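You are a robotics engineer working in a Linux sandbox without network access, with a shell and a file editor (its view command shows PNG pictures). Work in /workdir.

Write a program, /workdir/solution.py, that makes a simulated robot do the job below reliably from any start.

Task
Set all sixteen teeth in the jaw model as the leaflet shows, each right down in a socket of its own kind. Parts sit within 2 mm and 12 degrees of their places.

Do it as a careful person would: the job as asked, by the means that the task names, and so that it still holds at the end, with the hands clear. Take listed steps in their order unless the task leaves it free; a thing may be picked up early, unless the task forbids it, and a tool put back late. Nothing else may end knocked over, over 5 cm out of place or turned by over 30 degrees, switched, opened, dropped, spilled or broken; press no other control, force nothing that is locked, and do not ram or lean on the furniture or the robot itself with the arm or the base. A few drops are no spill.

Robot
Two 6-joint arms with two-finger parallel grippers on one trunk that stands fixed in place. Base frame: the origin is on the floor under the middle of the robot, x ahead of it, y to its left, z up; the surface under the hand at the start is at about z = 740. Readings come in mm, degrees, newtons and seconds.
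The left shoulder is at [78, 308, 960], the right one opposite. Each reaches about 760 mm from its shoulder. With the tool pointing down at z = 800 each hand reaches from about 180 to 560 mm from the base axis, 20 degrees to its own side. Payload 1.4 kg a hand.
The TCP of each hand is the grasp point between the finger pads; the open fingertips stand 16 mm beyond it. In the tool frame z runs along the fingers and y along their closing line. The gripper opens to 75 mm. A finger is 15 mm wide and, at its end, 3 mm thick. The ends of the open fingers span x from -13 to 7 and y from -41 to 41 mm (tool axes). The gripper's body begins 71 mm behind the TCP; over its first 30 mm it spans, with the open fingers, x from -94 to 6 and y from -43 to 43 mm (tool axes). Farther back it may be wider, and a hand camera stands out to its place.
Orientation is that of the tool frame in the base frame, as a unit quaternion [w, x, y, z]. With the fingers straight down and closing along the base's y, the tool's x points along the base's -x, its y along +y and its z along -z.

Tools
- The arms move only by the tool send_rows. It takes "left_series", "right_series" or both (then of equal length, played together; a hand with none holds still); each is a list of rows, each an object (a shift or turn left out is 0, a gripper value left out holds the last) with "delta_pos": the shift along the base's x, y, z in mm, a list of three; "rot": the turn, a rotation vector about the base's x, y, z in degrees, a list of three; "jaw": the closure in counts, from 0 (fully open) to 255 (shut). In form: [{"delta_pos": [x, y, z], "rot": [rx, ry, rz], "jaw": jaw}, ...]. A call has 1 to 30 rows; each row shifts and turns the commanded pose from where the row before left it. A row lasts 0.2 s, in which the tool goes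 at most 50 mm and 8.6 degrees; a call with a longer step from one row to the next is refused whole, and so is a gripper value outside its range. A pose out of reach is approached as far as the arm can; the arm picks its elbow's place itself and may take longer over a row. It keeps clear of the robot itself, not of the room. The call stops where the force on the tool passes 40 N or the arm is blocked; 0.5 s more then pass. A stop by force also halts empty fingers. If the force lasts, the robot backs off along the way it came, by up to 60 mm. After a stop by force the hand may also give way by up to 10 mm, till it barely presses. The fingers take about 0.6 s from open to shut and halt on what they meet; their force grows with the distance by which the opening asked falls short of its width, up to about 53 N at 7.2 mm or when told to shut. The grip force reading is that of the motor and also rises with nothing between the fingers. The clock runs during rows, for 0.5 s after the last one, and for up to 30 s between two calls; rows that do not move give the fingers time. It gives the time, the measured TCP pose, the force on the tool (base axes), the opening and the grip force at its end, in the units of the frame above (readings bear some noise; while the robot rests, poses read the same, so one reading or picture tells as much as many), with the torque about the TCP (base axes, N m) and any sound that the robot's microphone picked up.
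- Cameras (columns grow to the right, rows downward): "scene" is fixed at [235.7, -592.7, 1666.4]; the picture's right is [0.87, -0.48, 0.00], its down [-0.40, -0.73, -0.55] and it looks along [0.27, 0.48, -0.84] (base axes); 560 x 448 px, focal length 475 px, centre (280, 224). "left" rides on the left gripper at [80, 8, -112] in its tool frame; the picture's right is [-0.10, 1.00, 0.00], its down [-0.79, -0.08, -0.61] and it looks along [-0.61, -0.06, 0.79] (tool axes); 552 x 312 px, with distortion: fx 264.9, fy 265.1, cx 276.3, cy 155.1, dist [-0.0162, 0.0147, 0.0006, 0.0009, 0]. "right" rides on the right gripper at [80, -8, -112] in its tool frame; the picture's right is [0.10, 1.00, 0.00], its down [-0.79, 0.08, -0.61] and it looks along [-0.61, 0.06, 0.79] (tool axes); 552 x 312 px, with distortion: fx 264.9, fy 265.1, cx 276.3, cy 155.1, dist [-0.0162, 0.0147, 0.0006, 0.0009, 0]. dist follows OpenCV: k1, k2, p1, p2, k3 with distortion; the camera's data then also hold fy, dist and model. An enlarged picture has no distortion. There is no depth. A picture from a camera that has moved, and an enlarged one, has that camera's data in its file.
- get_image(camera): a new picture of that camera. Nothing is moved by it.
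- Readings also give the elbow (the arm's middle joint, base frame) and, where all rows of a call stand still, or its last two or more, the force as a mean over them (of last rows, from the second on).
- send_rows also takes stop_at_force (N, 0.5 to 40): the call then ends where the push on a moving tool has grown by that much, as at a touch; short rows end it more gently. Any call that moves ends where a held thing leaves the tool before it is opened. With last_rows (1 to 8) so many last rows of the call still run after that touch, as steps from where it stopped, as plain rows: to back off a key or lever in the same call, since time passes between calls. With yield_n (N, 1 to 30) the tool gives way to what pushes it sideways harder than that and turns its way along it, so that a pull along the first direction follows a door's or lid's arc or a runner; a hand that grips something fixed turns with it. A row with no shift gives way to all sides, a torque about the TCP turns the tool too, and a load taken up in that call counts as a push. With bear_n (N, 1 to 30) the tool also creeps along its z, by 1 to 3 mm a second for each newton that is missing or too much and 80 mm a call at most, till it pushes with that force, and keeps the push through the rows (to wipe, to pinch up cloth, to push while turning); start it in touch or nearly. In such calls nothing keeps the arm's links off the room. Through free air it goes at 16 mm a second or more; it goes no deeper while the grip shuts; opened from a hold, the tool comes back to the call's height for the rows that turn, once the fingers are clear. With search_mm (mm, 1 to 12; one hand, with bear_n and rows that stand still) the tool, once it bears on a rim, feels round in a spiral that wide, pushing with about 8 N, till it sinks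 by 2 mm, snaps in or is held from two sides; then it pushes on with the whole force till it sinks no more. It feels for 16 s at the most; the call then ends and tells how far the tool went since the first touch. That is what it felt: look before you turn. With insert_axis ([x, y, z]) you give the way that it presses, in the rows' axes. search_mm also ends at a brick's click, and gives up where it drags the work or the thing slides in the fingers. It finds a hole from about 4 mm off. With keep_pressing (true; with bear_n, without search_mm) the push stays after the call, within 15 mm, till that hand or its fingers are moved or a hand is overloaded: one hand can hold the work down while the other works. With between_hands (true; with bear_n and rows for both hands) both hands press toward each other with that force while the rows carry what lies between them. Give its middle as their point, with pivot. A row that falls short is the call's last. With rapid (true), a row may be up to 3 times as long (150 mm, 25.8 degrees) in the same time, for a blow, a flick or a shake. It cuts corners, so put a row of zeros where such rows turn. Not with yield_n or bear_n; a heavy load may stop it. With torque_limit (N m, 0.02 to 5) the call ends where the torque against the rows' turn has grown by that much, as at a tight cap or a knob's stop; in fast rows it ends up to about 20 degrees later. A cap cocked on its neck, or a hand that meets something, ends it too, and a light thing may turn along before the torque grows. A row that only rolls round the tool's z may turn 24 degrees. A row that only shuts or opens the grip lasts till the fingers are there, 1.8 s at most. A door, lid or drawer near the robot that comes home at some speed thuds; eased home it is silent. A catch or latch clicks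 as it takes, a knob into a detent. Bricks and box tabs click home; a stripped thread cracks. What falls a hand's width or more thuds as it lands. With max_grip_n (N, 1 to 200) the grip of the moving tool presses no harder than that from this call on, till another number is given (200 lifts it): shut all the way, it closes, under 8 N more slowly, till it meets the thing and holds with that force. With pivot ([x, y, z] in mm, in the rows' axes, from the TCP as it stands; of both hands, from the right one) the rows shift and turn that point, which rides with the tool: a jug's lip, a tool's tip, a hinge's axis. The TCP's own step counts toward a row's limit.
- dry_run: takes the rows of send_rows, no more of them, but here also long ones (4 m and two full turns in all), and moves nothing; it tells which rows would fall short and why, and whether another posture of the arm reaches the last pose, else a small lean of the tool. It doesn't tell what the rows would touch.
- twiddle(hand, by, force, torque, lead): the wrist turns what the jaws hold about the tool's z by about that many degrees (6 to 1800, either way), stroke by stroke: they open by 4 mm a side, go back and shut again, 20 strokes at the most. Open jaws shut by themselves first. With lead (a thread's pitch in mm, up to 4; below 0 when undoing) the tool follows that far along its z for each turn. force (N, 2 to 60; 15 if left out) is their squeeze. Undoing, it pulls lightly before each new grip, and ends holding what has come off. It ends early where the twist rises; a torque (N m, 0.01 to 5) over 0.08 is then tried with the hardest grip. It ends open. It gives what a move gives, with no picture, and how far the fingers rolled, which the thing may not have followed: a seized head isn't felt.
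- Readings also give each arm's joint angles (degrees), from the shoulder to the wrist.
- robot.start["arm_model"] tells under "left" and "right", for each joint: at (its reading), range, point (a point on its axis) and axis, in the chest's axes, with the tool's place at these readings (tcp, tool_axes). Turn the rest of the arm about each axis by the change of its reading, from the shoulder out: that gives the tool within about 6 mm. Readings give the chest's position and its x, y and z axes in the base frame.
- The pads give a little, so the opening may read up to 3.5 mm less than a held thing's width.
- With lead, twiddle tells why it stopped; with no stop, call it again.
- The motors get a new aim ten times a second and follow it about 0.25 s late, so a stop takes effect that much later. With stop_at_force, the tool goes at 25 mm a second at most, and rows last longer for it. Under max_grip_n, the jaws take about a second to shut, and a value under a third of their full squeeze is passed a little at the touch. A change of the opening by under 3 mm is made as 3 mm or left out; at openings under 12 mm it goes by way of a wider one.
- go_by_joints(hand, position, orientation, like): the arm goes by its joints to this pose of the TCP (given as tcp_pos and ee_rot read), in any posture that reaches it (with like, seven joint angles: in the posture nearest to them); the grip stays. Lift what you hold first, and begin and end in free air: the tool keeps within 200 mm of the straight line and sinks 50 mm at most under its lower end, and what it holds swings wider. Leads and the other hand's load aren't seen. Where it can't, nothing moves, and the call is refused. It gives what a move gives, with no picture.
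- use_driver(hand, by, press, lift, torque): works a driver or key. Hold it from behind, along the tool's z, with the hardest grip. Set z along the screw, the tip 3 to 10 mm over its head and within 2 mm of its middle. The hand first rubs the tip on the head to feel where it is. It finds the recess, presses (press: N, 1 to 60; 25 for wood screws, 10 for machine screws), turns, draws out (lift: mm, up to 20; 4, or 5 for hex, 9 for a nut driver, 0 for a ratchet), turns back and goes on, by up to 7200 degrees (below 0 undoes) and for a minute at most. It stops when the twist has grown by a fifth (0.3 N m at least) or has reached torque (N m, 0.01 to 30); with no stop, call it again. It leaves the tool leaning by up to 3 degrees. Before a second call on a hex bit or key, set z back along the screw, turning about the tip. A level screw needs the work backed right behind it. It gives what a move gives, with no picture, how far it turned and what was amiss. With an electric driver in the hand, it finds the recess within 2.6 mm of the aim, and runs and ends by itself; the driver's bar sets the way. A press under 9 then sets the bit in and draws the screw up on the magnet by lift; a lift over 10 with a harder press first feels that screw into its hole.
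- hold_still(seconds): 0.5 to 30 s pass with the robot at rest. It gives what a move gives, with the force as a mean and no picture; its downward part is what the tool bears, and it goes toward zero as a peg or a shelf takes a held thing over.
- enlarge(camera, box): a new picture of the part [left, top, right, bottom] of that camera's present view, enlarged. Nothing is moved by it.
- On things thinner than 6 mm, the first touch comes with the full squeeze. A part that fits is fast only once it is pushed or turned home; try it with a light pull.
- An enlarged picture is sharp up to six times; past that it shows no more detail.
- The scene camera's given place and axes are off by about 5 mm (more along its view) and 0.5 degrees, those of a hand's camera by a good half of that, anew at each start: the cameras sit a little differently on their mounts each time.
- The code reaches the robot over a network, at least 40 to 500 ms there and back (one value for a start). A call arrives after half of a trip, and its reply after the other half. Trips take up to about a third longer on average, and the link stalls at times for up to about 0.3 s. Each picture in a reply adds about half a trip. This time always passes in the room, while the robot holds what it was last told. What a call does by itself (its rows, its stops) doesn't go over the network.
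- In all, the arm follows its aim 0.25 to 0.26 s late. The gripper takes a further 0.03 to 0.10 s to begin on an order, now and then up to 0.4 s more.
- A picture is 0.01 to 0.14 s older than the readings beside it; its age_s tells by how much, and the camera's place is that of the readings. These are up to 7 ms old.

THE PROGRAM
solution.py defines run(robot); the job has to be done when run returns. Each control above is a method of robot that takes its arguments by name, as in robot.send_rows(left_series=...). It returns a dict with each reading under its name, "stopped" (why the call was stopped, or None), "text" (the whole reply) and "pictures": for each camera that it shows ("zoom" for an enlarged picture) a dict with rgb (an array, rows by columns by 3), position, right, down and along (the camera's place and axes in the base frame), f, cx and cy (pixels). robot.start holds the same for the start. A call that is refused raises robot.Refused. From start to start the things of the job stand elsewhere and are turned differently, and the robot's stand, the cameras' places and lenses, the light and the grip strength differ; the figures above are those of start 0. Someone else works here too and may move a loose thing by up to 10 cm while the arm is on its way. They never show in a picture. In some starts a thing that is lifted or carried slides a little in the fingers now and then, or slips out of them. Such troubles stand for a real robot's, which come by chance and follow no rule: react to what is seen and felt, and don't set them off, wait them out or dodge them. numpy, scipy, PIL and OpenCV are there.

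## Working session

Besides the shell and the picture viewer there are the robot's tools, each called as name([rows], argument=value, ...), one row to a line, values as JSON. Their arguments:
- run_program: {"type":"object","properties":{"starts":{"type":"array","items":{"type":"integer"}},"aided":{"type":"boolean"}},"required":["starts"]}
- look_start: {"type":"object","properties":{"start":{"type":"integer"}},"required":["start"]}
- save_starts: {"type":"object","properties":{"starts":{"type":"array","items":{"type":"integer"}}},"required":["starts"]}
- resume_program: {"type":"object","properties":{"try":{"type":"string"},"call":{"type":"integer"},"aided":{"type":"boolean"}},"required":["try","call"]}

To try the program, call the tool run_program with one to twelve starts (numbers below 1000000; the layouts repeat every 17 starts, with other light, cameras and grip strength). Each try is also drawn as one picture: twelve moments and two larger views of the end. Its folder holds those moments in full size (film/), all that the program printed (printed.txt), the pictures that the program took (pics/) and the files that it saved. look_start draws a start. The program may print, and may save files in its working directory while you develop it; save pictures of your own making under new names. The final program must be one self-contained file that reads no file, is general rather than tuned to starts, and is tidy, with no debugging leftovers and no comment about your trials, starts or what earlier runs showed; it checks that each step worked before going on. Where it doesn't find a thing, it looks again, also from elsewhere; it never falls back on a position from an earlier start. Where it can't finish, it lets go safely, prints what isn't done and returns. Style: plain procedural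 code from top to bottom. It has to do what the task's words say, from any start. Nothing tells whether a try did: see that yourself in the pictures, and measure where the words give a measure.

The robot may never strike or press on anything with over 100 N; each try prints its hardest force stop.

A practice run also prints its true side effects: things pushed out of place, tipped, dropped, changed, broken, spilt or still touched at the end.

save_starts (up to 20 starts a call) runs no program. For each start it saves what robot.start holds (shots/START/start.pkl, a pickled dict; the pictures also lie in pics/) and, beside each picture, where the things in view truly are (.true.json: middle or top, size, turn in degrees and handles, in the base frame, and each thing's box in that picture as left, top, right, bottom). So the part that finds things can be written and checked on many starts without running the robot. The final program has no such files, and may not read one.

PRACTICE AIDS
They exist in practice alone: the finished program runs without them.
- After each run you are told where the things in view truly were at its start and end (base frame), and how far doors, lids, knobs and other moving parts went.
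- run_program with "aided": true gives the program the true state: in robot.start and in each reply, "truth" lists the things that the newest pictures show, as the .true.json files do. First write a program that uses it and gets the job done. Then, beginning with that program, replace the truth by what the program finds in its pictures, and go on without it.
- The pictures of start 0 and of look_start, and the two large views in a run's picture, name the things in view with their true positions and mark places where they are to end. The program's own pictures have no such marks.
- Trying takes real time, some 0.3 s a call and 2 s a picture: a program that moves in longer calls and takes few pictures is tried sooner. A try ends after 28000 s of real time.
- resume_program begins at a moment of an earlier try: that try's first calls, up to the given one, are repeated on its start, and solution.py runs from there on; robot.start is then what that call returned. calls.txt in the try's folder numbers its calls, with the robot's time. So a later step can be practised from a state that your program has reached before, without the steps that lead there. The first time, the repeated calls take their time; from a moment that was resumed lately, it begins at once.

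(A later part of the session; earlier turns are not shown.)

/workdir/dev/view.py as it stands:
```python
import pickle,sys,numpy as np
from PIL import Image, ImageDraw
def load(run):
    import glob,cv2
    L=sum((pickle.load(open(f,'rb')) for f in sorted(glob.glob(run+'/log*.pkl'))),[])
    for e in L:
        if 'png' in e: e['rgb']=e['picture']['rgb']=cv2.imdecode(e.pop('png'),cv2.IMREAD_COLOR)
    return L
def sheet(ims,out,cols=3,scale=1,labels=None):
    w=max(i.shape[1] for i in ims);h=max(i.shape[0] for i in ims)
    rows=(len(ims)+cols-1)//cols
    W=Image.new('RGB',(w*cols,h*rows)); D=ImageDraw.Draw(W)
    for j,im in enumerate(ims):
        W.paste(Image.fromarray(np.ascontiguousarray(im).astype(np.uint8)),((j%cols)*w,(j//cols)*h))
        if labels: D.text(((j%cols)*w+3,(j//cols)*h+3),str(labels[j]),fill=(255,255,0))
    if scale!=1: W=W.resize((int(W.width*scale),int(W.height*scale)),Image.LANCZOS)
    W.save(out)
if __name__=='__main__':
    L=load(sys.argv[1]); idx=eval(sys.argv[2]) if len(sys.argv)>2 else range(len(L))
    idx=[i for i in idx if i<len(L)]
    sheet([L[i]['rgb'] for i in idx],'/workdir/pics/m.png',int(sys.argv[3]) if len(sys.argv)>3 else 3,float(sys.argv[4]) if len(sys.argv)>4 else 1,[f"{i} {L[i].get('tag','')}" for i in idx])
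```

```bash
cd /workdir && sed -n 1,330p src/e_job.py
```

```text
# ---------------------------------------------------------------- finding the things

def begin(robot):
    start = robot.start
    vars(W).clear()
    W.robot, W.read, W.gap, W.q, W.last_q, W.random = robot, {}, {}, {}, {}, np.random.default_rng(0)
    W.play, W.lag = ({hand: np.zeros(6) for hand in SIDE} for _ in range(2))
    note(start)
    W.command, W.tooth = dict(W.read), np.eye(4)
    W.active = None                         # the hand at work
    W.held = W.loose = W.astray = None      # the tooth in hand; one that lies about; where one was lost
    W.tumbled = False                       # whether a tooth has had to be searched for
    W.unsure = W.checked = None             # a body to be looked for again; one that just has been
    W.found, W.measured = set(), set()      # bodies whose place is known; hands whose camera's place is
    W.failed, W.times_laid = [], 0          # tool poses of grips that have failed; how often the tooth was laid down
    W.gains = {camera: grey_gains(picture['rgb']) for camera, picture in start['pictures'].items()}
    W.mount = {hand: inverse(W.read[hand]) @ picture_pose(start['pictures'][hand]) for hand in SIDE}
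    W.x, W.cov = np.zeros(_ends[-1]), np.diag(np.square(np.concatenate(list(SPREAD.values()))))
    W.holes = [SimpleNamespace(body='jaw', kind=kind, frame=flat(x, side * y, 0, side * yaw), full=False)
               for side in (1, -1) for kind, x, y, yaw in SOCKETS]
    W.holes += [SimpleNamespace(body=tray, kind=WISDOM, frame=flat(x, y, 0, 0), full=True)
                for tray in TRAYS for x, y in TRAY_HOLES]
    W.x[SLOT['jaw']] = 520, 0, GUM_Z, 0
    for tray in TRAYS:
        W.x[SLOT[tray]] = 520, 0, TRAY_Z, 0


def measure_camera(hand):
    """Find where the hand's camera sits, from the fingertips in its picture."""
    shot = take(hand, (138, 50, 414, 206))
    result = fit(shot, hand_parts(shot, 'finger'), None, (12, 9, 6, 4, 3, 2, 1.5))
    if result.share > 0.75:
        accept(result)
    return result.share > 0.75


def name_teeth(shot, tray):
    """How well each kind of crown matches each hole of a tray."""
    scores = []
    for hole in W.holes:
        if hole.body == tray:
            row = []
            for kind in ORDER:
                lines = outlines(shot, [hole_part(hole, kind, True)] + hand_parts(shot), W.x)
                offsets = np.concatenate([find_edges(shot, line, 3) / line.scale for line in lines] + [[np.nan] * 5])
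                row.append(np.nan_to_num(np.exp(-offsets ** 2 / 2)).mean())
            scores.append(row)
    return np.array(scores)


def middle_of(body):
    return carry(thing(body), (80 * (body == 'jaw'), 0, 0))


def nearer_hand(point):
    return 'left' if point[1] > thing('jaw')[1, 3] / 2 else 'right'


def study(hand, body, distance, pitch):
    """Look at a body from afar and fix its place. The shot, or None if the picture does not match."""
    shot = look_at(hand, middle_of(body), distance, pitch)
    if hand not in W.measured and measure_camera(hand):
        W.measured.add(hand)
    result = lock_on(shot, body, (body_parts(body) if body == 'jaw' else [rim_part(body)]) + foreground(shot))
    if result.share > 0.7:
        accept(result)
        return shot
    return None


def find(body, shots, span, yaws):
    """Find a body in these pictures, else in new ones from both hands, and confirm it from close by."""
    middle = W.x[SLOT[body]]
    others = [(middle_of(other), 190 if 'jaw' in (body, other) else 130) for other in W.found - {body}]
    for pitch in (10, 25, None):
        believe(body, likeliest(shots, W.x, body, span, yaws, others)[SLOT[body]], SPREAD[body])
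        hand = nearer_hand(middle_of(body))
        shot = view_pose(hand, middle_of(body), 350) is not None and study(hand, body, 350, 0)
        if shot:
            W.found.add(body)
            return shot
        W.x[SLOT[body]] = middle
        if pitch:
            shots = [look_at(hand, (480, SIDE[hand] * y, TRAY_Z), 420, pitch) for hand in SIDE for y in (100, 350)]
    raise Trouble('the ' + body + ' is not to be found')


def find_again(hand, body):
    """Check the place of the jaw or a tray from afar, and search for it if it has been moved."""
    drift(hand + ' joints', 0.5 ** 2)
    drift(hand + ' stretch', 4 ** 2)
    drift(body, np.square(SPREAD[body]))
    if not study(hand, body, 350, 0):
        find(body, [look_at(hand, middle_of(body), 420, 10)], 150, W.x[SLOT[body]][3] + np.arange(-45, 46, 3))


def measure_stretch(hand):
    """Watch the jaw while the elbow straightens, to learn how the arm's error changes."""
    x, y, _ = middle_of('jaw') - [60, SIDE[hand] * 300, 0]
    for elbow in ELBOWS[1:]:
        shoulder = 73 - 0.46 * elbow
        travel(hand, q=np.array([-SIDE[hand] * np.degrees(np.arctan2(y, x)), shoulder, elbow, 165 - shoulder - elbow, 90, 0]))
        refresh(take(hand, WIDE), 'jaw')


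def survey():
    """Find the jaw and the trays, and tell the teeth apart."""
    shots = [develop('scene', W.robot.start['pictures']['scene'], 0)]
    for hand in SIDE:
        park(hand)
    shots.append(take('scene'))
    find('jaw', shots, 330, np.arange(-45, 46, 3))
    scores = []
    for tray in TRAYS:
        shot = find(tray, shots, 600, np.arange(-180, 0, 4))
        views = [shot, study(shot.camera, tray, 300, 25)]
        scores.append(sum(name_teeth(view, tray) for view in views if view))
        for distance, pitch in ((380, 0), (300, 35)):
            study(shot.camera, 'jaw', distance, pitch)
        measure_stretch(shot.camera)
    kinds = [hole.kind for hole in W.holes if hole.body == 'jaw']
    choice = linear_sum_assignment(-np.vstack(scores)[:, [ORDER.index(kind) for kind in kinds]])[1]
    for hole, k in zip([hole for hole in W.holes if hole.body != 'jaw'], choice):
        hole.kind = kinds[k]


# ---------------------------------------------------------------- finding a tooth that is astray

PATCH = np.mgrid[-42:43:3, -42:43:3, 0:1][..., 0].transpose(1, 2, 0)   # points across a line of sight


def values_at(shot, image, points):
    """An image's values where the shot shows these points of the room; 0 outside the picture."""
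    uv = pixels(shot, carry(inverse(camera_pose(shot, W.x)), points))
    column, row = np.clip(uv + 1, 0, shot.size + 1).astype(int).T
    return cv2.copyMakeBorder(image.astype(np.float32), 1, 1, 1, 1, cv2.BORDER_CONSTANT)[row, column]


def resting_poses(kind):
    """The ways a tooth comes to rest on a level place: on its root, on its crown or on a side."""
    ways = [(yaw, tilt, 0) for tilt in (0, 180) for yaw in range(0, 180, 45)]
    ways += [(yaw, 80, roll) for yaw in range(0, 360, 15) for roll in (0, 90)]
    turns = [turn([0, 0, yaw]) @ turn([0, tilt, 0]) @ turn([0, 0, roll]) for yaw, tilt, roll in ways]
    return np.array([pose((0, 0, -(tooth_points(kind) @ rotation[2]).min()), rotation) for rotation in turns])


def hiding(camera, points):
    """By how much things stand higher than the line of sight from this camera pose to each point."""
    sight = camera[:3, 3] - points
    rays = points + np.linspace(10, 70, 7)[:, None, None] * sight / sight[:, 2:]
    return (height_at(height_map(), rays) - rays[..., 2]).max(0)


def resting_points(shot, middle, span):
    """Points on the table and on what stands on it, within span of the middle, that the shot may show."""
    heights, points = height_map(), []
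    grid = np.mgrid[-span:span:4, -span:span:4, 0:1].reshape(3, -1).T + middle * [1, 1, 0]
    for level in LEVELS:
        near = cv2.dilate((heights == level).astype(np.uint8), np.ones((21, 21)))
        points.append(grid[height_at(near, grid) > 0] + [0, 0, level])
    points = np.vstack(points)
    return points[(hiding(camera_pose(shot, W.x), points) < 25) & (values_at(shot, shot.rgb[..., 1], points) > 0)]


def known_crowns(shot):
    """An image that is 1 where the shot shows a tooth that stands in a hole."""
    image = np.zeros(shot.size[::-1], np.float32)
    for hole in W.holes:
        seen = carry(in_camera(shot, hole.body, W.x) @ hole.frame, crown_points(hole.kind))
        if hole.full and seen[:, 2].min() > 15:
            cv2.fillConvexPoly(image, cv2.convexHull(np.round(pixels(shot, seen)).astype(np.int32)), 1)
    return image


def silhouette(kind, frame):
    """A tooth at this pose as seen along z on the patch: 1 on its crown, 2 on its root."""
    image = np.zeros(PATCH.shape[:2], np.uint8)
    for label, points in [(1, crown_points(kind)), (2, root_points(kind))][::1 if frame[2, 2] > 0 else -1]:
        points = carry(frame, points)
        cells = points[:, 1::-1] / (3 + points[:, 2:] / 90) + len(image) // 2
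        cv2.fillConvexPoly(image, cv2.convexHull(np.round(16 * cells).astype(np.int32)), label, shift=4)
    return image


def averaging(masks):
    """A matrix that turns patches into their means over each mask."""
    return (masks / (masks.sum((1, 2), keepdims=True) + 1e-9)).reshape(len(masks), -1).T.astype(np.float32)


def standing_out(patches, masks, noise):
    """For each patch and mask, how cleanly the patch is higher inside the mask than round it; 1 at best."""
    inner = averaging(masks)
    outer = averaging(np.array([cv2.dilate(mask.astype(np.uint8), np.ones((5, 5))) for mask in masks]) - masks)
    variance = patches ** 2 @ (inner + outer) / 2 - (patches @ (inner + outer) / 2) ** 2
    return patches @ (inner - outer) / 2 / np.sqrt(abs(variance) + noise ** 2)


def free_guesses(shot, kind, middle, span):
    """The resting poses near the middle at which the shot most looks like the tooth, each with the root's length."""
    points, poses = resting_points(shot, middle, span), resting_poses(kind)
    layers = np.dstack([shot.looks['crown'], shot.looks['tan'], known_crowns(shot)])
    sight = points - camera_pose(shot, W.x)[:3, 3]
    bearings = np.degrees(np.arctan2(sight[:, 1], sight[:, 0]))
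    slopes = np.round(np.degrees(np.arccos(-sight[:, 2] / np.linalg.norm(sight, axis=1))), -1)
    scores = np.zeros((len(points), len(poses)))
    for slope in np.unique(slopes):
        own, view = slopes == slope, pose((0, 0, 15), turn([0, 180 - slope, 0]))
        labels = np.array([silhouette(kind, inverse(view) @ frame) for frame in poses])
        turns = Rotation.from_euler('z', -bearings[own, None], degrees=True).as_matrix()
        spots = (carry(view, PATCH.reshape(-1, 3)) @ turns + points[own, None]).reshape(-1, 3)
        white, tan, taken = values_at(shot, layers, spots).T.reshape(3, own.sum(), -1)
        crown, root = standing_out(white, labels == 1, 10), standing_out(tan, labels == 2, 0.03)
        shown = np.minimum((labels == 2).sum((1, 2)) / 20, 1)
        scores[own] = crown + shown * (root - abs(crown - root) / 2) + 0.3 * (1 - shown) - taken @ averaging(labels == 1)
    guesses = []
    while scores.size and scores.max() > 0.7 and len(guesses) < 5:
        i, k = np.unravel_index(scores.argmax(), scores.shape)
        guesses.append(flat(*points[i], bearings[i]) @ poses[k])
        shifted, tilted = np.linalg.norm(points - points[i], axis=1), np.linalg.norm((poses - poses[k])[:, :3, 2], axis=1)
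        scores[shifted[:, None] + 20 * tilted < 30] = 0
    return [(frame @ flat(0, 0, 0, roll), ROOT) for frame in guesses for roll in (0, 90)]


def hole_guesses(shots, middle, span):
    """Poses of a tooth in those empty holes near the middle that show something bright, each with what shows of its root."""
    images = [shot.looks['crown'] - 70 * shot.looks['gum'] + 99 * shot.looks['bare root'] for shot in shots]
    guesses = []
    for hole in W.holes:
        crown = carry(seat(hole), [(0, 0, 12)])
        bright = [values_at(shot, image, crown) > 70 for shot, image in zip(shots, images)]
        if not hole.full and all(bright) and np.linalg.norm((crown[0] - middle)[:2]) < span:
            guesses += [(raised(seat(hole), height), height) for height in (0, 8, 16)]
    return guesses


def fit_loose(shots, kind, middle, span):
    """The best guess at a loose tooth near the middle, fitted to the shots in turn; the belief stays as it was."""
    guesses = hole_guesses(shots, middle, span) + [guess for shot in shots for guess in free_guesses(shot, kind, middle, span)]
    before, best = (W.x, W.cov), SimpleNamespace(share=0)
    others = np.array([carry(seat(hole), (0, 0, 10)) for hole in W.holes if hole.full] + [(0, 0, 0)])
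    for frame, root in guesses:
        W.x, W.cov, W.tooth = before[0].copy(), before[1].copy(), frame
        W.loose, shares = SimpleNamespace(body='tooth', kind=kind, frame=np.eye(4), full=True, root=root, walls=[]), []
        believe('tooth', 0, [6, 6, 6, 15, 15, 15] if root == ROOT else [3, 3, 4, 10, 10, 15])
        for shot in shots:
            drift('tooth', 0.7 ** 2)
            result = fit(shot, scene_parts(shot, 'tooth'), None, (8, 5, 3.5, 2.5, 2, 1.5))
            W.x, W.cov = result.x, result.cov
            shares.append(result.share * min(result.count / 35, 1))
        crown, share = carry(thing('tooth'), (0, 0, 10)), np.mean(sorted(shares)[-3:])
        if share > best.share and np.linalg.norm(others - crown, axis=1).min() > 12:
            best = SimpleNamespace(share=share, x=W.x, cov=W.cov, tooth=W.tooth, loose=W.loose, place=thing('tooth')[:3, 3])
    (W.x, W.cov), W.loose = before, None
    return best


def rest_loose():
    """Where crown or root of the loose tooth come close to what is under them, they lie on it."""
    heights = height_map(W.loose)
    for points in (crown_points(W.loose.kind), root_points(W.loose.kind)[24:]):
        lowest = points[[carry(thing('tooth'), points)[:, 2].argmin()]]
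        at = carry(thing('tooth'), lowest)[0]
        if abs(at[2] - height_at(heights, at)) < 7:
            slope = np.array([carry(thing('tooth', W.x + step), lowest)[0, 2] - at[2] for step in np.eye(len(W.x))])
            gain = W.cov @ slope / (slope @ W.cov @ slope + 0.5 ** 2)
            W.x, W.cov = W.x + gain * (height_at(heights, at) - at[2]), W.cov - np.outer(gain, slope @ W.cov)


def view_of(point, distance, pitch=0, swing=0):
    """A shot of the point from the hand that sees it best, fitted to the nearest of jaw and trays; or None."""
    options = [(point[2] < TRAY_Z and hiding(goal @ W.mount[hand], point[None])[0] > 0, hand != nearer_hand(point), hand)
               for hand in SIDE if (goal := view_pose(hand, point, distance, pitch, swing)) is not None]
    if not options:
        return None
    hand = min(options)[-1]
    if W.gap[hand] < 70:
        set_gap(hand, 75)
    shot = look_at(hand, point, distance, pitch, swing)
    refresh(shot, min(W.found, key=lambda body: np.linalg.norm(middle_of(body) - point)), 4)
    return shot


def measure_tooth(kind, place, first):
    """Look closely from three sides at what may be the tooth. True if it is; it then counts as loose, or as in its hole."""
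    shots = [first] + [shot for pitch, swing in ((0, -30), (30, 0), (15, 35)) if (shot := view_of(place, 230, pitch, swing))]
    seen = fit_loose(shots, kind, place, 44)
    if seen.share < 0.5:
        return False
    W.x, W.cov, W.tooth, W.loose, W.astray, W.checked = seen.x, seen.cov, seen.tooth, seen.loose, None, 'tooth'
    for hole in W.holes:
        off = inverse(seat(hole)) @ thing('tooth')
        if hole.kind == kind and not hole.full and np.linalg.norm(off[:3, 3]) < 4 and abs(off[0, 0]) > 0.9 and off[2, 2] > 0.97:
            hole.full = True
            hole.full = hole.body != 'jaw' or is_seated(hole, shots)
            W.loose = None if hole.full else W.loose
            return True
        if off[2, 3] < -10 and np.linalg.norm(off[:3, 3]) < 95:
            W.loose.walls.append(wall_part(hole))
    if W.loose.root == ROOT:
        rest_loose()
    return True


def search_table(kind):
    """Search the table for the tooth that is astray, beginning where it was last."""
    last, tried = np.append(W.astray[:2], TRAY_Z), [np.zeros(3)]
    others = [np.array([x, y, TRAY_Z]) for x in (290, 400, 510, 620) for y in np.linspace(-480, 480, 6)]
    others += [carry(thing('jaw'), (x, y, -40)) for x, y in ((60, 0), (150, 0), (130, 130), (130, -130))]
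    for point in [last] + sorted(others, key=lambda point: np.linalg.norm(point - last)):
        shot = view_of(point, 330)
        if shot:
            seen = fit_loose([shot], kind, point, 240)
            if seen.share > 0.5 and sum(np.linalg.norm(tried - seen.place, axis=1) < 25) < 2:
                tried.append(seen.place)
                if measure_tooth(kind, seen.place, shot):
                    return True
    return False


def find_tooth(kind):
    """Search for the tooth, and once more after making sure that jaw and trays are where they were."""
    W.tumbled = True
    if search_table(kind):
        return True
    for body in sorted(W.found):
        find_again(nearer_hand(middle_of(body)), body)
    return search_table(kind)
```

```bash
cd /workdir && sed -n 330,600p src/e_job.py
```

```text
# ---------------------------------------------------------------- checking seats

def looks_seated(shot, hole):
    """Whether the shot shows this socket's crown where it belongs, and nothing of its root."""
    lines = [line for line in outlines(shot, scene_parts(shot, 'jaw'), W.x) if line.part.hole is hole]
    if not lines or lines[0].share < 0.25:
        return False
    neck = rings([np.multiply(CROWN[hole.kind][0], 0.85) + [z, 0, 0] for z in (1.5, 3, 5)])
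    return agreement(shot, lines)[0] > 0.35 and values_at(shot, shot.looks['bare root'], carry(seat(hole), neck)).sum() < 3


def is_seated(hole, shots):
    """Judge by these shots and, while they leave a doubt, by closer ones from other sides."""
    more = (view_of(seat(hole)[:3, 3], 200, 20, swing) for swing in (0, -45, 45))
    return any(shot and looks_seated(shot, hole) for shot in itertools.chain(shots, more))


def check_seat(hole, shots):
    if not is_seated(hole, shots):
        hole.full, W.astray = False, seat(hole)[:3, 3]
    return hole.full


# ---------------------------------------------------------------- picking and placing

ASKEW = [3, 1, 3, 4, 7, 4]   # how far a tooth may be shifted and turned as the fingers close on it


def see_held(shot, rolls=(0,)):
    """Find how the tooth sits in the fingers. It may be askew, rolled otherwise than was thought, or have slid down."""
    parts, thought, best = tooth_parts('held', W.held.kind) + hand_parts(shot), W.tooth, None
    guesses = [(flat(0, 0, 0, roll), ASKEW, 1.2 + roll / 180) for roll in rolls]
    if len(rolls) == 1:
        guesses += [(pose(), [1, 0.7, 1, 2, 2, 1], 0)] + [(pose((0, 0, -z)), [1, 0.7, 4, 2, 2, 1], 0.7) for z in (5, 10, 15)]
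    for change, spread, doubt in guesses:
        W.tooth = thought @ change
        believe('tooth', 0, spread)
        result = best_fit(shot, parts, 0.65, 6) if doubt > 1 else fit(shot, parts)
        root_and_neck = [find_edges(shot, line, 2)[line.points[:, 2] < 4] / line.scale for line in result.lines]
        match = np.nan_to_num(np.exp(-np.concatenate(root_and_neck + [[np.nan]]) ** 2 / 0.5)).mean()
        misfit = abs(np.ptp(carry(W.tooth, crown_points(W.held.kind))[:, 1]) - SQUEEZE - W.gap[shot.camera])
        result.score = match - 0.15 * (doubt + max(misfit - 0.7, 0))
        if best is None or result.score > best.score:
            best, best.tooth = result, thing('tooth', result.x) if doubt else thought
            best.x[SLOT['tooth']] *= not doubt
    W.tooth = best.tooth
    accept(best)


def root_misfit(shot, roll):
    """Fit the held tooth as if rolled by this angle: by how much the lower part of its root is then too wide or narrow."""
    parts = [part('held', carry(flat(0, 0, 0, roll), points), look)
             for points, look in ((crown_points(W.held.kind), 'crown'), (root_points(W.held.kind), 'any'))]
    sides = []
    for line in fit(shot, parts + hand_parts(shot)).lines:
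        offsets = find_edges(shot, line, 2) / line.scale
        low = (abs(line.points[:, 2] + 19) < 8) & np.isfinite(offsets)
        sides += [np.median(offsets[own]) for side in (1, -1) if (own := low & (side * line.normal[:, 0] > 0)).any()]
    return min(abs(np.mean(sides)), 1) if len(sides) == 2 else 1


def roll_by_root(hand):
    """A wisdom tooth's crown is square; only its root, seen in several lights, tells which way round it is held."""
    shots = []
    for yaw, pitch in ((-25, 0), (-60, 20), (10, 35), (10, 10)):
        travel(hand, pose((340, SIDE[hand] * 150, 880), pointing(SIDE[hand] * yaw, pitch)))
        shots.append(take(hand, CLOSE))
    believe('tooth', 0, ASKEW)
    return min((0, 90), key=lambda roll: sum(root_misfit(shot, roll) for shot in shots))


def staging(hand, goal, point):
    """A pose near the goal, with room round it, from which the hand's camera has the point well in its picture."""
    back = goal[:3, :3] @ [1, 0, -1] * [1, 1, 0]
    back /= np.linalg.norm(back)
    options = np.array(list(itertools.product(range(0, 150, 15), (-15, 0, 15, 45), (0, 7, 14, 21))))
    frames = np.array([pose(goal[:3, 3] + distance * back + [0, 0, up], turn(tilt * np.cross(back, (0, 0, 1))) @ goal[:3, :3])
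                       for distance, up, tilt in options])
    seen = np.array([carry(inverse(frame @ W.mount[hand]), point) for frame in frames])
    room = clearance(cv2.dilate(height_map(), np.ones((17, 17))), frames, swept_points(hand))
    costs = (abs(options) @ [1 / 60, 1 / 15, 1 / 7] + reach_cost(hand, frames, 5) + np.maximum(12 - room, 0)
             + 30 * np.maximum(-0.3 - seen[:, 1] / seen[:, 2], 0))
    return frames[costs.argmin()]


def pick(move):
    hand, hole = move.hand, move.source

    def goal(height):
        return raised(seat(hole) @ move.grip, height)

    clear = max(44, GUM_Z + 35 - goal(0)[2, 3]) if W.loose else 44
    W.failed.append(goal(0))
    set_gap(hand, move.opening)
    travel(hand, staging(hand, goal(clear + 11), seat(hole)[:3, 3]))
    track(hand, hole.body, WIDE)
    steer(hand, goal(clear), goal(26))
    track(hand, hole.body, CLOSE)
    settle(hand, goal(24), 1.5)
    hole.full, W.astray = False, seat(hole)[:3, 3]
    steer(hand, goal(1))
    if tool(hand)[2, 3] - goal(0)[2, 3] > 16:
        raise Trouble('the hand does not get down to the tooth')
    settle(hand, goal(0))
    note(W.robot.send_rows(**{hand + '_series': [{'jaw': 255}]}, max_grip_n=25))
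    misfit = abs(move.width - SQUEEZE - W.gap[hand]) if move.width else 0
    if W.gap[hand] < 9 or misfit > (6 if W.loose else 3.6):
        raise Trouble('the fingers did not close on the tooth')
    W.failed.pop()
    W.tooth, rolls = inverse(tool(hand)) @ seat(hole), (0, 90) if W.loose or misfit > 2 else (0,)
    W.tooth[1, 3] -= carry(W.tooth, (0, 0, 10))[1] * bool(move.width)
    W.held, W.loose, W.astray = SimpleNamespace(hand=hand, kind=hole.kind, target=move.target), None, None
    believe('tooth', 0, SPREAD['tooth'])
    steer(hand, raised(tool(hand), clear), pace=8)
    if move.target:
        if hole.kind == WISDOM and W.tumbled:
            W.tooth, rolls = W.tooth @ flat(0, 0, 0, roll_by_root(hand)), (0,)
        see_held(take(hand, CLOSE), rolls)


def insert(hand, hole, release):
    """Lower the held tooth into the hole until it is at the pose of release, and let go."""
    lift = np.linalg.norm(release[:3, 3])

    def goal(height, aside=(0, 0)):
        return seat(hole) @ pose((*aside, 0)) @ release @ pose((0, 0, height - lift)) @ inverse(thing('tooth'))

    def left():
        return tool(hand)[2, 3] - goal(lift)[2, 3]

    def miss(height):
        return goal(height)[:2, 3] - tool(hand)[:2, 3]

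    def look(box):
        see_held(track(hand, hole.body, box))
        if apart(within_reach(hand, goal(lift)), goal(lift)) > 7:
            raise Trouble('held so, the tooth does not reach its place')

    hover = max(34, 22 + (seat(hole) - goal(0) @ W.mount[hand])[2, 3])   # the camera has to see over the rim
    travel(hand, staging(hand, goal(hover + 46), seat(hole)[:3, 3]))
    look(WIDE)
    steer(hand, goal(hover + 34), goal(hover + 6))
    for aside in ((0, 0), (0, 0), (3, 0), (-3, 0), (0, 3), (0, -3)):
        for _ in range(3):
            before = miss(hover)
            look(CLOSE)
            correction = np.linalg.norm(miss(hover) - before)
            settle(hand, goal(hover, aside))
            if correction < 3:
                break
        if hover > 34:
            settle(hand, goal(34, aside))
        if steer(hand, goal(33, aside), goal(lift, aside), pace=6) and left() < 11:
            settle(hand, goal(lift), 2, 1)
        if left() < 6 and np.linalg.norm(miss(lift)) < 6:
            hole.full, W.checked, W.times_laid = True, None, 0
            let_go(hand, 42)
            return
        steer(hand, goal(hover + 6))
    W.held.target = None
    raise Trouble('the tooth does not go in')


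def lay_down(hand):
    """Lay the held tooth on the table, to be gripped anew."""
    frames, costs = laying_costs(hand, W.held.kind, thing('tooth'))
    if np.isinf(costs.min()):
        raise Trouble('there is no place to lay the tooth down')
    goal = frames[costs.argmin()]
    travel(hand, raised(goal, 80))
    steer(hand, raised(goal, 6))
    settle(hand, goal, 2, 2)
    W.astray = carry(goal @ thing('tooth'), (0, 0, 0))
    W.times_laid += 1
    let_go(hand, 60)


def place():
    """Put the held tooth in its planned hole; failing that in a tray, or on the table."""
    hand, heights = W.held.hand, height_map()
    for hole in [W.held.target] + holes_of(W.held.kind, False, False) if W.held.target else []:
        cost, release = place_costs(hand, hole, inverse(thing('tooth'))[None], np.array([W.gap[hand]]), heights)
        if np.isfinite(cost[0]):
            insert(hand, hole, release[0])
            shot = take(hand, CLOSE)
            if hole.body == 'jaw' and not check_seat(hole, [shot] if refresh(shot, 'jaw') else []):
                raise Trouble('the tooth is not right down in its socket')
            return
    lay_down(hand)


# ---------------------------------------------------------------- the job

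def back_off():
    """After trouble: get the hand clear, and look again for what has come into doubt."""
    hand = W.active
    if W.loose:
        W.astray, W.loose = thing('tooth')[:3, 3], None
    if not W.held:
        set_gap(hand, W.gap[hand] + 10)
    if tool(hand)[2, 3] < GUM_Z + 70:
        steer(hand, raised(tool(hand), GUM_Z + 80 - tool(hand)[2, 3]))
    body, W.unsure = W.unsure, None
    if body in W.found:
        find_again(hand, body)
        W.checked = body


def set_teeth(kind):
    """Fill all sockets of this kind."""
    for _ in range(40):
        if not holes_of(kind, True, False):
            return True
        try:
            if W.held:
                place()
            elif W.astray is not None:
                if not find_tooth(kind):
                    print(f'{kind}: the tooth is not to be found')
                    return False
            elif move := plan(kind):
                pick(move)
                place()
            else:
                print(f'{kind}: no hand can bring the tooth to a socket')
                return False
        except Trouble as trouble:
            print(f'{kind}: {trouble}')
            back_off()
    return not holes_of(kind, True, False)


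def inspect_jaw():
    """Look the jaw over from both sides, and set again any tooth that is not right."""
    doubtful = [hole for hole in W.holes if hole.body == 'jaw']
    for side in (1, -1):
        shot = view_of(carry(thing('jaw'), (70, side * 60, 0)), 270, 20)
        doubtful = [hole for hole in doubtful if not (shot and looks_seated(shot, hole))]
    for hole in doubtful:
        if not check_seat(hole, []) and not set_teeth(hole.kind):
            break


def work():
    survey()
    if all(set_teeth(kind) for kind in ORDER):
        inspect_jaw()


def empty_hands():
    if W.held:
        lay_down(W.held.hand)


def clear_hands():
    if W.active:
        park(W.active)


def run(robot):
    begin(robot)
    for step in (work, empty_hands, clear_hands):
        try:
            step()
        except (Trouble, robot.Refused) as trouble:
            print('Stopped:', trouble)
    missing = [f'{len(holes_of(kind, True, False))} x {kind}' for kind in ORDER if holes_of(kind, True, False)]
    print('Not set: ' + ', '.join(missing) if missing else 'All sixteen teeth are set.')
```

```bash
cd /workdir && sed -n 100,200p runs/039_start8507/trace.txt | cut -c1-260; cat dev/hooks.py dev/e5.py dev/e13.py
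```

```text
   pic 48 refresh share 0.82/204 att  tray 1 moved [ 0.42 -0.42  0.01]
      steer [-3.36 -4.07 -6.69] -> [-0.18  0.19 -1.31] rot [-0.01  0.17 -0.06] F [0.8, -0.5, 1.4] gap 37.0 t 254.7
      steer [ -0.18   0.19 -24.31] -> [-0.01  1.   -0.73] rot [-0.07  0.34 -0.06] F [0.4, 1.1, 1.1] gap 37.0 t 255.8
      steer [-0.01  1.   -1.73] -> [1.   0.91 0.51] rot [ 0.09  0.03 -0.03] F [-0.9, 0.1, -0.5] gap 37.0 t 256.5
      steer [1.   0.91 0.51] -> [1.25 0.85 1.66] rot [-0.03  0.02 -0.13] F [-0.5, -0.2, -0.2] gap 37.0 t 257.4
      steer [1.25 0.85 1.66] -> [0.26 0.24 0.35] rot [-0.01  0.07 -0.03] F [-1.6, -0.8, 0.4] gap 37.0 t 258.1
      steer [ 0.  0. 44.] -> [1.99 0.15 5.35] rot [ 0.18 -0.77 -0.07] F [0.0, -0.4, -2.0] gap 25.9 t 261.8
   STOP stopped in row 1: the held thing left the tool time: 268.1 left_tcp_pos: [365.8, 192.1, 932.0] left_ee_rot: [0.088, 0.269, 0.958, -0.049] left_wrist_force: [-0.2, 0.5, 0.2] left_mean force: [-1.06, 0.52, -0.57] left_ft_torque: [-0.01, -0.01, 0.0] left_
  BACK_OFF [0.0s call 149] 
   pic 49 refresh share 1.00/172 att  jaw moved [-1.48  1.11 -1.47]
   loose pics [49] share 0.57 [450.97 116.87 766.08] root 27.7 [1.0s]
   pic 50 refresh share 0.95/272 att  jaw moved [ 1.63 -0.32  1.1 ]
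   pic 51 refresh share 0.93/429 att  jaw moved [1.57 0.4  1.8 ]
   pic 52 refresh share 0.99/260 att  jaw moved [-1.16 -0.86  0.19]
   loose pics [49, 50, 51, 52] share 0.35 [449.8  119.77 769.87] root 27.7 [3.1s]
  MEASURE_TOOTH [3.6s call 163] False at [450.97 116.87 766.08] -> 
   pic 53 refresh share 0.91/453 att  tray 1 moved [-0.34 -0.2  -0.14]
   loose pics [53] share 0.17 [627.67 275.07 813.57] root 27.7 [0.9s]
   pic 54 refresh share 0.96/361 att  jaw moved [ 0.13 -0.57 -0.96]
   loose pics [54] share 0.33 [626.93 271.01 812.01] root 27.7 [1.1s]
   pic 55 refresh share 0.85/264 att  tray 1 moved [-0.19 -0.27  0.07]
   loose pics [55] share 0.92 [249.81 213.33 748.65] root 27.7 [1.2s]
   pic 56 refresh share 1.00/35 att  jaw moved [-0.03  1.18 -0.53]
   loose pics [55, 56, 57, 58] share 1.02 [248.58 213.16 749.46] root 27.7 [2.7s]
  MEASURE_TOOTH [3.2s call 175] True at [249.81 213.33 748.65] -> [248.64 212.73 751.66] axis [-0.66 -0.71  0.23] loose True
  FIND_TOOTH [11.4s call 175] True
  PLAN [0.9s call 175] 
PICK call 175 t 335.9 left loose(root 27.7) -> jaw#15:wis grip rot [  4.62 137.56 -12.04] open 37 cost 6.4 seat [248.64 212.73 751.66] axis [-0.66 -0.71  0.23] -> [647.22  66.82 802.01]
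   TEXT ["left hand out of reach, approached as far as the arm can: row 11 (row 11: the arm would meet the robot's body; short by 9.0 mm and 0.0 degrees)"]
      steer [ 0.    0.   11.91] -> [ 0.37 -1.28  2.21] rot [-0.12 -0.2   0.13] F [-1.0, 0.3, -0.2] gap 45.9 t 353.5
  BACK_OFF [0.0s call 180] 
   pic 59 refresh share 1.00/7 att  jaw moved [ 0.65 -0.22  0.77]
   loose pics [59] share 0.92 [250.26 212.91 750.29] root 27.7 [1.4s]
   pic 60 refresh share 1.00/35 att  jaw moved [-0.32  0.14 -0.73]
   loose pics [59, 60, 61, 62] share 1.04 [249.01 212.95 750.82] root 27.7 [3.1s]
  MEASURE_TOOTH [3.7s call 189] True at [250.26 212.91 750.29] -> [249.22 212.82 751.79] axis [-0.66 -0.71  0.23] loose True
  FIND_TOOTH [5.1s call 189] True
  PLAN [1.0s call 189] 
PICK call 189 t 370.6 left loose(root 27.7) -> jaw#15:wis grip rot [  4.62 137.56 -12.04] open 37 cost 14.3 seat [249.22 212.82 751.79] axis [-0.66 -0.71  0.23] -> [647.51  66.72 802.03]
   TEXT ["left hand out of reach, approached as far as the arm can: row 11 (row 11: the arm would meet the robot's body; short by 13.0 mm and 0.0 degrees)"]
      steer [ 0.    0.   10.12] -> [-0.27 -0.36  1.77] rot [-0.27 -0.15  0.12] F [0.4, -0.3, -0.4] gap 45.9 t 388.4
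  BACK_OFF [0.0s call 194] 
   pic 63 refresh share 0.67/3 att  jaw moved [ 0.49 -0.77  0.83]
   loose pics [63] share 0.97 [250.26 212.8  750.16] root 27.7 [1.3s]
   pic 64 refresh share 1.00/37 att  jaw moved [ 0.2   0.58 -0.07]
   loose pics [63, 64, 65, 66] share 1.01 [248.96 212.67 749.51] root 27.7 [2.5s]
  MEASURE_TOOTH [3.0s call 203] True at [250.26 212.8  750.16] -> [249.47 212.26 751.98] axis [-0.66 -0.72  0.22] loose True
  FIND_TOOTH [4.4s call 203] True
  PLAN [0.8s call 203] 
PICK call 203 t 405.4 left loose(root 27.7) -> None grip rot [ 57.23 -56.84  81.04] open 36 cost 0.7 seat [249.47 212.26 751.98] axis [-0.66 -0.72  0.22] -> None
   pic 67 refresh share 1.02/80 att  tooth moved [-0.84 -0.41  0.77] x [-0.19 -0.31  1.04 -2.53 -4.51 -3.91]
      steer [  0.54   0.51 -58.12] -> [-1.57  1.2  -0.74] rot [0.   0.06 0.46] F [-1.9, 0.0, 2.4] gap 35.9 t 416.1
   pic 68 refresh share 1.03/99 att  tooth moved [ 0.14 -0.19  0.13] x [-0.07 -0.32  1.05 -2.7  -4.51 -3.17]
      steer [-1.62  1.08 -2.88] -> [0.14 0.28 0.52] rot [ 0.04 -0.38 -0.06] F [-0.3, -0.6, 1.4] gap 35.9 t 417.1
      steer [  0.14   0.28 -22.48] -> [-1.12  0.1  -1.32] rot [ 0.02  0.6  -0.17] F [1.0, -0.3, 2.6] gap 35.9 t 418.1
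      steer [-1.12  0.1  -2.32] -> [0.92 0.13 0.17] rot [ 0.12  0.04 -0.1 ] F [-0.6, -0.8, 0.8] gap 35.9 t 418.9
   STOP stopped in row 10 (left hand): the held thing left the tool; the commanded pose is now the measured one time: 423.2 left_tcp_pos: [244.8, 212.1, 816.7] left_ee_rot: [-0.197, -0.333, 0.916, -0.105] left_wrist_force: [0.2, 0.3, -0.1] left_ft_torque: [0.0
      steer [ 0.    0.   51.51] -> [1.25 0.18 1.6 ] rot [ 0.01 -0.14 -0.09] F [0.3, 0.1, 0.1] gap 13.7 t 425.8
  BACK_OFF [0.0s call 215] 
   loose pics [69] share 0.99 [193.02 136.37 750.18] root 27.7 [1.0s]
   TEXT ["left hand out of reach, approached as far as the arm can: row 12 (row 12: the arm would meet the robot's body; short by 4.0 mm and 2.0 degrees)"]
  TROUBLE in measure_tooth: the arm was stopped on its way (call 219)
  TROUBLE in find_tooth: the arm was stopped on its way (call 219)
  BACK_OFF [0.0s call 220] 
   loose pics [70] share 0.94 [193.25 135.61 750.13] root 27.7 [1.3s]
   TEXT ["left hand out of reach, approached as far as the arm can: row 12 (row 12: the arm would meet the robot's body; short by 6.0 mm and 2.0 degrees)"]
  TROUBLE in measure_tooth: the arm was stopped on its way (call 223)
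  TROUBLE in find_tooth: the arm was stopped on its way (call 223)
  BACK_OFF [0.0s call 224] 
   loose pics [71] share 0.95 [192.76 135.65 749.79] root 27.7 [1.2s]
   TEXT ["left hand out of reach, approached as far as the arm can: row 12 (row 12: the arm would meet the robot's body; short by 6.0 mm and 2.0 degrees)"]
  TROUBLE in measure_tooth: the arm was stopped on its way (call 227)
  TROUBLE in find_tooth: the arm was stopped on its way (call 227)
  BACK_OFF [0.0s call 228] 
   pic 72 refresh share 1.00/3 att  jaw moved [ 1.19 -1.    1.6 ]
   loose pics [72] share 0.94 [191.26 136.56 749.88] root 27.7 [1.2s]
   TEXT ["left hand out of reach, approached as far as the arm can: row 12 (row 12: the arm would meet the robot's body; short by 6.0 mm and 2.0 degrees)"]
  TROUBLE in measure_tooth: the arm was stopped on its way (call 231)
  TROUBLE in find_tooth: the arm was stopped on its way (call 231)
  BACK_OFF [0.0s call 232] 
   pic 73 refresh share 1.00/2 att  jaw moved [ 0.31 -0.4   0.51]
   loose pics [73] share 1.00 [191.33 136.5  749.45] root 27.7 [1.2s]
   TEXT ["left hand out of reach, approached as far as the arm can: row 12 (row 12: the arm would meet the robot's body; short by 4.0 mm and 1.0 degrees)"]
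  TROUBLE in measure_tooth: the arm was stopped on its way (call 235)
  TROUBLE in find_tooth: the arm was stopped on its way (call 235)
  BACK_OFF [0.0s call 236] 
   loose pics [74] share 0.95 [190.91 136.34 749.42] root 27.7 [1.3s]
   TEXT ["left hand out of reach, approached as far as the arm can: row 12 (row 12: the arm would meet the robot's body; short by 9.0 mm and 3.0 degrees)"]
  TROUBLE in measure_tooth: the arm was stopped on its way (call 239)
  TROUBLE in find_tooth: the arm was stopped on its way (call 239)
  BACK_OFF [0.0s call 240] 
   pic 75 refresh share 1.00/6 att  jaw moved [ 0.43 -0.13  0.52]
   loose pics [75] share 0.86 [190.79 138.14 750.19] root 27.7 [1.3s]
   TEXT ["left hand out of reach, approached as far as the arm can: row 12 (row 12: the arm would meet the robot's body; short by 3.0 mm and 1.0 degrees)"]
  TROUBLE in measure_tooth: the arm was stopped on its way (call 243)
  TROUBLE in find_tooth: the arm was stopped on its way (call 243)
  BACK_OFF [0.0s call 244] 
   loose pics [76] share 0.97 [190.7  138.5  750.66] root 27.7 [1.3s]
   TEXT ["left hand out of reach, approached as far as the arm can: row 12 (row 12: the arm would meet the robot's body; short by 3.0 mm and 1.0 degrees)"]
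  TROUBLE in measure_tooth: the arm was stopped on its way (call 247)
  TROUBLE in find_tooth: the arm was stopped on its way (call 247)


# ======== development hooks
import pickle, copy, sys, traceback, time
np.set_printoptions(suppress=True, linewidth=170, precision=2)
_LOG = []; _MOV = []; _F = open('trace.txt', 'w'); _T = {'t': 0, 'n': 0}
def _say(*a): print(*a, file=_F, flush=True)
def _hname(h):
    if h is None: return 'None'
    if h.body == 'tooth': return f'loose(root {h.root})'
    return f"{h.body}#{[id(o) for o in W.holes].index(id(h))}:{h.kind[:3]}"
def _state(): return copy.deepcopy({k: v for k, v in vars(W).items() if k not in ('robot', 'random')})
_develop = develop
def develop(camera, picture, gap):
    shot = _develop(camera, picture, gap)
    shot.index = len(_LOG)
    _LOG.append(dict(picture={k: v for k, v in picture.items() if k != 'rgb'}, cam=camera, gap=gap, png=cv2.imencode('.png', picture['rgb'])[1], state=_state(), tag=sys._getframe(2).f_code.co_name, fits=[], truth=_T.get('truth'), call=_T.get('calls')))
    return shot
_accept = accept
def accept(r):
    if _LOG:
        _LOG[r.shot.index]['fits'].append([(l.part.look, l.uv) for l in r.lines])
    d = ''
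    for b in sorted({l.part.body for l in r.lines}):
        p = np.concatenate([l.points for l in r.lines if l.part.body == b]).mean(0)
        a0, a1 = in_camera(r.shot, b, W.x), in_camera(r.shot, b, r.x)
        d += f" {b} moved {carry(inverse(a0) @ a1, p) - p}"
        if b in ('held', 'tooth'): d += f" x {r.x[SLOT['tooth']]}"
    _say(f"   pic {r.shot.index} {sys._getframe(1).f_code.co_name} share {r.share:.2f}/{r.count} att {getattr(r, 'attempt', '')}{d}")
    _accept(r)
_fit = fit
def fit(shot, *a, **k):
    r = _fit(shot, *a, **k); r.shot = shot; return r
_note = note
def note(reply):
    _T['t'] = reply['time']; _T['n'] += 1; _T['r'] = reply
    if reply.get('stopped'): _say('   STOP', reply['stopped'], reply['text'][:300].replace('\n', ' '))
    elif 'text' in reply and any(w in reply['text'] for w in ('short', 'sound', 'heard', 'thud', 'click')): _say('   TEXT', [l for l in reply['text'].split('\n') if any(w in l for w in ('short', 'sound', 'heard', 'thud', 'click'))])
    _note(reply)
    if hasattr(W, 'command'): _MOV.append((reply['time'], {h: (W.command[h].copy(), W.read[h].copy(), reply[h + '_joint angles'], reply[h + '_wrist_force']) for h in SIDE}, W.active))
    return reply
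_steer = steer
def steer(hand, *goals, **k):
    goal = goals[-1]; before = goal[:3, 3] - tool(hand)[:3, 3]
    ok = _steer(hand, *goals, **k); t = tool(hand)
    _say(f"      steer {before} -> {goal[:3, 3] - t[:3, 3]} rot {turn_of(goal[:3, :3] @ t[:3, :3].T)} F {_T['r'][hand + '_wrist_force']} gap {W.gap[hand]} t {_T['t']}")
    return ok
class _Robot:
    def __init__(s, r): s.r = r; s.start = r.start; s.Refused = r.Refused
    def __getattr__(s, n):
        def f(**k):
            rep = getattr(s.r, n)(**k); _T['calls'] = _T.get('calls', 0) + 1; _T['truth'] = rep.get('truth'); return rep
        return f
_pick = pick
def pick(move):
    _say(f"PICK call {_T['calls']} t {_T['t']} {move.hand} {_hname(move.source)} -> {_hname(move.target)} grip rot {turn_of(move.grip[:3, :3])} open {move.opening:.0f} cost {move.cost:.1f} seat {seat(move.source)[:3, 3]} axis {seat(move.source)[:3, 2]} -> {move.target and seat(move.target)[:3, 3]}")
    return _pick(move)
_place_costs = place_costs
def place_costs(hand, hole, grips, *a):
    c, f = _place_costs(hand, hole, grips, *a)
    if len(grips) == 1: _say(f"  PLACE cost {c} at {f[0][:3, 3]} rot {turn_of(f[0][:3, :3])} gap {W.gap[hand]}")
    return c, f
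def _traced(name, show):
    f = globals()[name]
    def g(*a, **k):
        t0 = time.process_time()
        try: r = f(*a, **k)
        except Trouble as e:
            _say(f'  TROUBLE in {name}: {e} (call {_T.get("calls")})'); raise
        _say(f'  {name.upper()} [{time.process_time() - t0:.1f}s call {_T.get("calls")}]', show(r, *a)); return r
    globals()[name] = g
_traced('measure_tooth', lambda r, kind, place, first: f"{r} at {place} -> " + (f"{thing('tooth')[:3, 3]} axis {thing('tooth')[:3, 2]} loose {bool(W.loose)}" if r else ''))
_traced('find_tooth', lambda r, kind: r)
_traced('lay_down', lambda r, hand: f'{W.astray}')
_traced('insert', lambda r, hand, hole, release: _hname(hole))
_traced('check_seat', lambda r, hole, shots: f'{_hname(hole)} {r}')
_traced('find_again', lambda r, hand, body: f'{body} {W.x[SLOT[body]]}')
_traced('inspect_jaw', lambda r: '')
_traced('back_off', lambda r: '')
_traced('plan', lambda r, kind: '')
_fit_loose = fit_loose
def fit_loose(shots, *a):
    t0 = time.process_time(); r = _fit_loose(shots, *a)
    _say(f"   loose pics {[s.index for s in shots]} share {r.share:.2f} {getattr(r, 'place', '')} root {r.loose.root if r.share else ''} [{time.process_time() - t0:.1f}s]")
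    return r
_run = run
def run(robot):
    try: (experiment if 'experiment' in globals() else _run)(_Robot(robot))
    except BaseException: print(traceback.format_exc()[-200:]); _say(traceback.format_exc())
    finally:
        _say('END', _T['t'], {k: W.x[v].round(1).tolist() for k, v in SLOT.items()})
        _say('SEATS', [(h.kind[:3], seat(h)[:3, 3].round(1).tolist(), round(turn_of(seat(h)[:3, :3])[2])) for h in W.holes if h.body == 'jaw'])
        for k in range(0, len(_LOG), 60): pickle.dump(_LOG[k:k + 60], open(f'log{k // 60}.pkl', 'wb'))
        pickle.dump(_MOV, open('mov.pkl', 'wb'))


_DROP = {'rows': None}
class _Dropper:
    """Opens the fingers for a moment after so many rows, and reports it like a slip."""
    def __init__(s, r): s.r = r; s.start = r.start; s.Refused = r.Refused
    def __getattr__(s, n): return getattr(s.r, n)
    def send_rows(s, **k):
        key = [a for a in k if a.endswith('_series')][0]; rows = k[key]
        if _DROP['rows'] is None or not W.held or any('jaw' in r for r in rows): return s.r.send_rows(**k)
        if _DROP['rows'] >= len(rows):
            _DROP['rows'] -= len(rows); return s.r.send_rows(**k)
        n = _DROP['rows']; _DROP['rows'] = None
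        rows = [dict(r) for r in rows[:n + 3]]; rows[n]['jaw'] = int(255 * (1 - (W.gap[key[:-7]] + 9) / 75))
        s.r.send_rows(**{key: rows}); rep = s.r.send_rows(**{key: [{'jaw': 255}]})
        rep['stopped'] = 'stopped in row 1: the held thing left the tool'
        return rep

def experiment(robot):
    """The whole job, with drops injected, and with the believed places shifted as if things had been moved."""
    rng = np.random.default_rng(int(abs(robot.start['left_tcp_pos'][0] * 1000 + robot.start['right_tcp_pos'][1] * 77)))
    other = np.random.default_rng(int(abs(robot.start['left_tcp_pos'][0] * 1000)))
    global pick, insert
    inner, inner2 = pick, insert
    def shove(body):
        if body != 'tooth' and other.random() < 0.0:
            a, d = other.uniform(0, 6.28), other.uniform(15, 100)
            s = np.array([d * np.cos(a), d * np.sin(a), 0, other.uniform(-15, 15)])
            _say('SHOVE', body, W.x[SLOT[body]], s); W.x[SLOT[body]] += s
    def pick(move):
        if move.source.body != 'tooth' and rng.random() < 0.45:
            _DROP['rows'] = int(rng.integers(7, 36)); _say('WILL DROP after', _DROP['rows'])
        else: _DROP['rows'] = None
        shove(move.source.body)
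        return inner(move)
    def insert(hand, hole, release):
        shove(hole.body)
        return inner2(hand, hole, release)
    _run(_Dropper(robot))
```

```bash
cd /workdir && grep -l "robot's body" runs/*/trace.txt | head -30; grep -h "robot's body" runs/*/trace.txt | wc -l; grep -ho "row [0-9]*: [a-zA-Z' ]*" runs/*/trace.txt | sed 's/row [0-9]*: //' | sort | uniq -c; grep -l dry_run dev/*.py; cat dev/off.py
```

```text
runs/039_start8507/trace.txt
31
      7 joint 
     31 the arm would meet the robot's body
    296 the held thing left the tool time
import sys,pickle,time,copy; sys.path.insert(0,'/workdir/dev')
from view import load,sheet
for f in ('a_model','b_see','c_plan','d_move','e_job'): exec(open(f'/workdir/src/{f}.py').read())
np.set_printoptions(suppress=True,linewidth=170,precision=2)
LAYS=pickle.load(open('/workdir/dev/layouts.pkl','rb'))
FULLK={'mol':MOLAR,'inc':INCISOR,'pre':PREMOLAR,'wis':WISDOM,'can':CANINE}
LAY={'left':['mol','inc','pre','wis','can','mol','inc','pre'],'right':['pre','mol','inc','can','wis','inc','pre','mol']}
def setup(s):
    st=pickle.load(open(f'/workdir/shots/{s}/start.pkl','rb'))
    begin(SimpleNamespace(start=st))
    for b,h in zip(TRAYS,SIDE):
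        for o,k in zip([o for o in W.holes if o.body==b],LAY[h]): o.kind=FULLK[k]
        x,y,a=LAYS[s][h]; W.x[SLOT[b]]=(x,y,TRAY_Z,a)
    x,y,a=LAYS[s]['jaw']; W.x[SLOT['jaw']]=(x,y,GUM_Z,a)
    return st
def shotof(p): return develop(p['cam'],p,p['state'].get(p['cam']+'_finger_gap',0))
def restore(e):
    W.loose=W.astray=W.unsure=W.checked=None; W.failed=[]; W.times_laid=0; vars(W).update(copy.deepcopy(e['state'])); W.random=np.random.default_rng(0); c=W.cov.copy()
    sh=develop(e['cam'],e['picture'],e['gap']); W.cov=c; return sh
def overlay(shot,lines,k=2):
    im=cv2.resize(np.clip(shot.rgb,0,255).astype(np.uint8),None,fx=k,fy=k,interpolation=cv2.INTER_CUBIC)
    for l in lines:
        o=find_edges(shot,l,2.5)
        for u,e in zip(l.uv,o): cv2.circle(im,(int(u[0]*k),int(u[1]*k)),1,(0,255,0) if abs(e)<max(.7*l.scale,.7) else (255,0,0) if np.isfinite(e) else (255,255,0),-1 )
    return im
```

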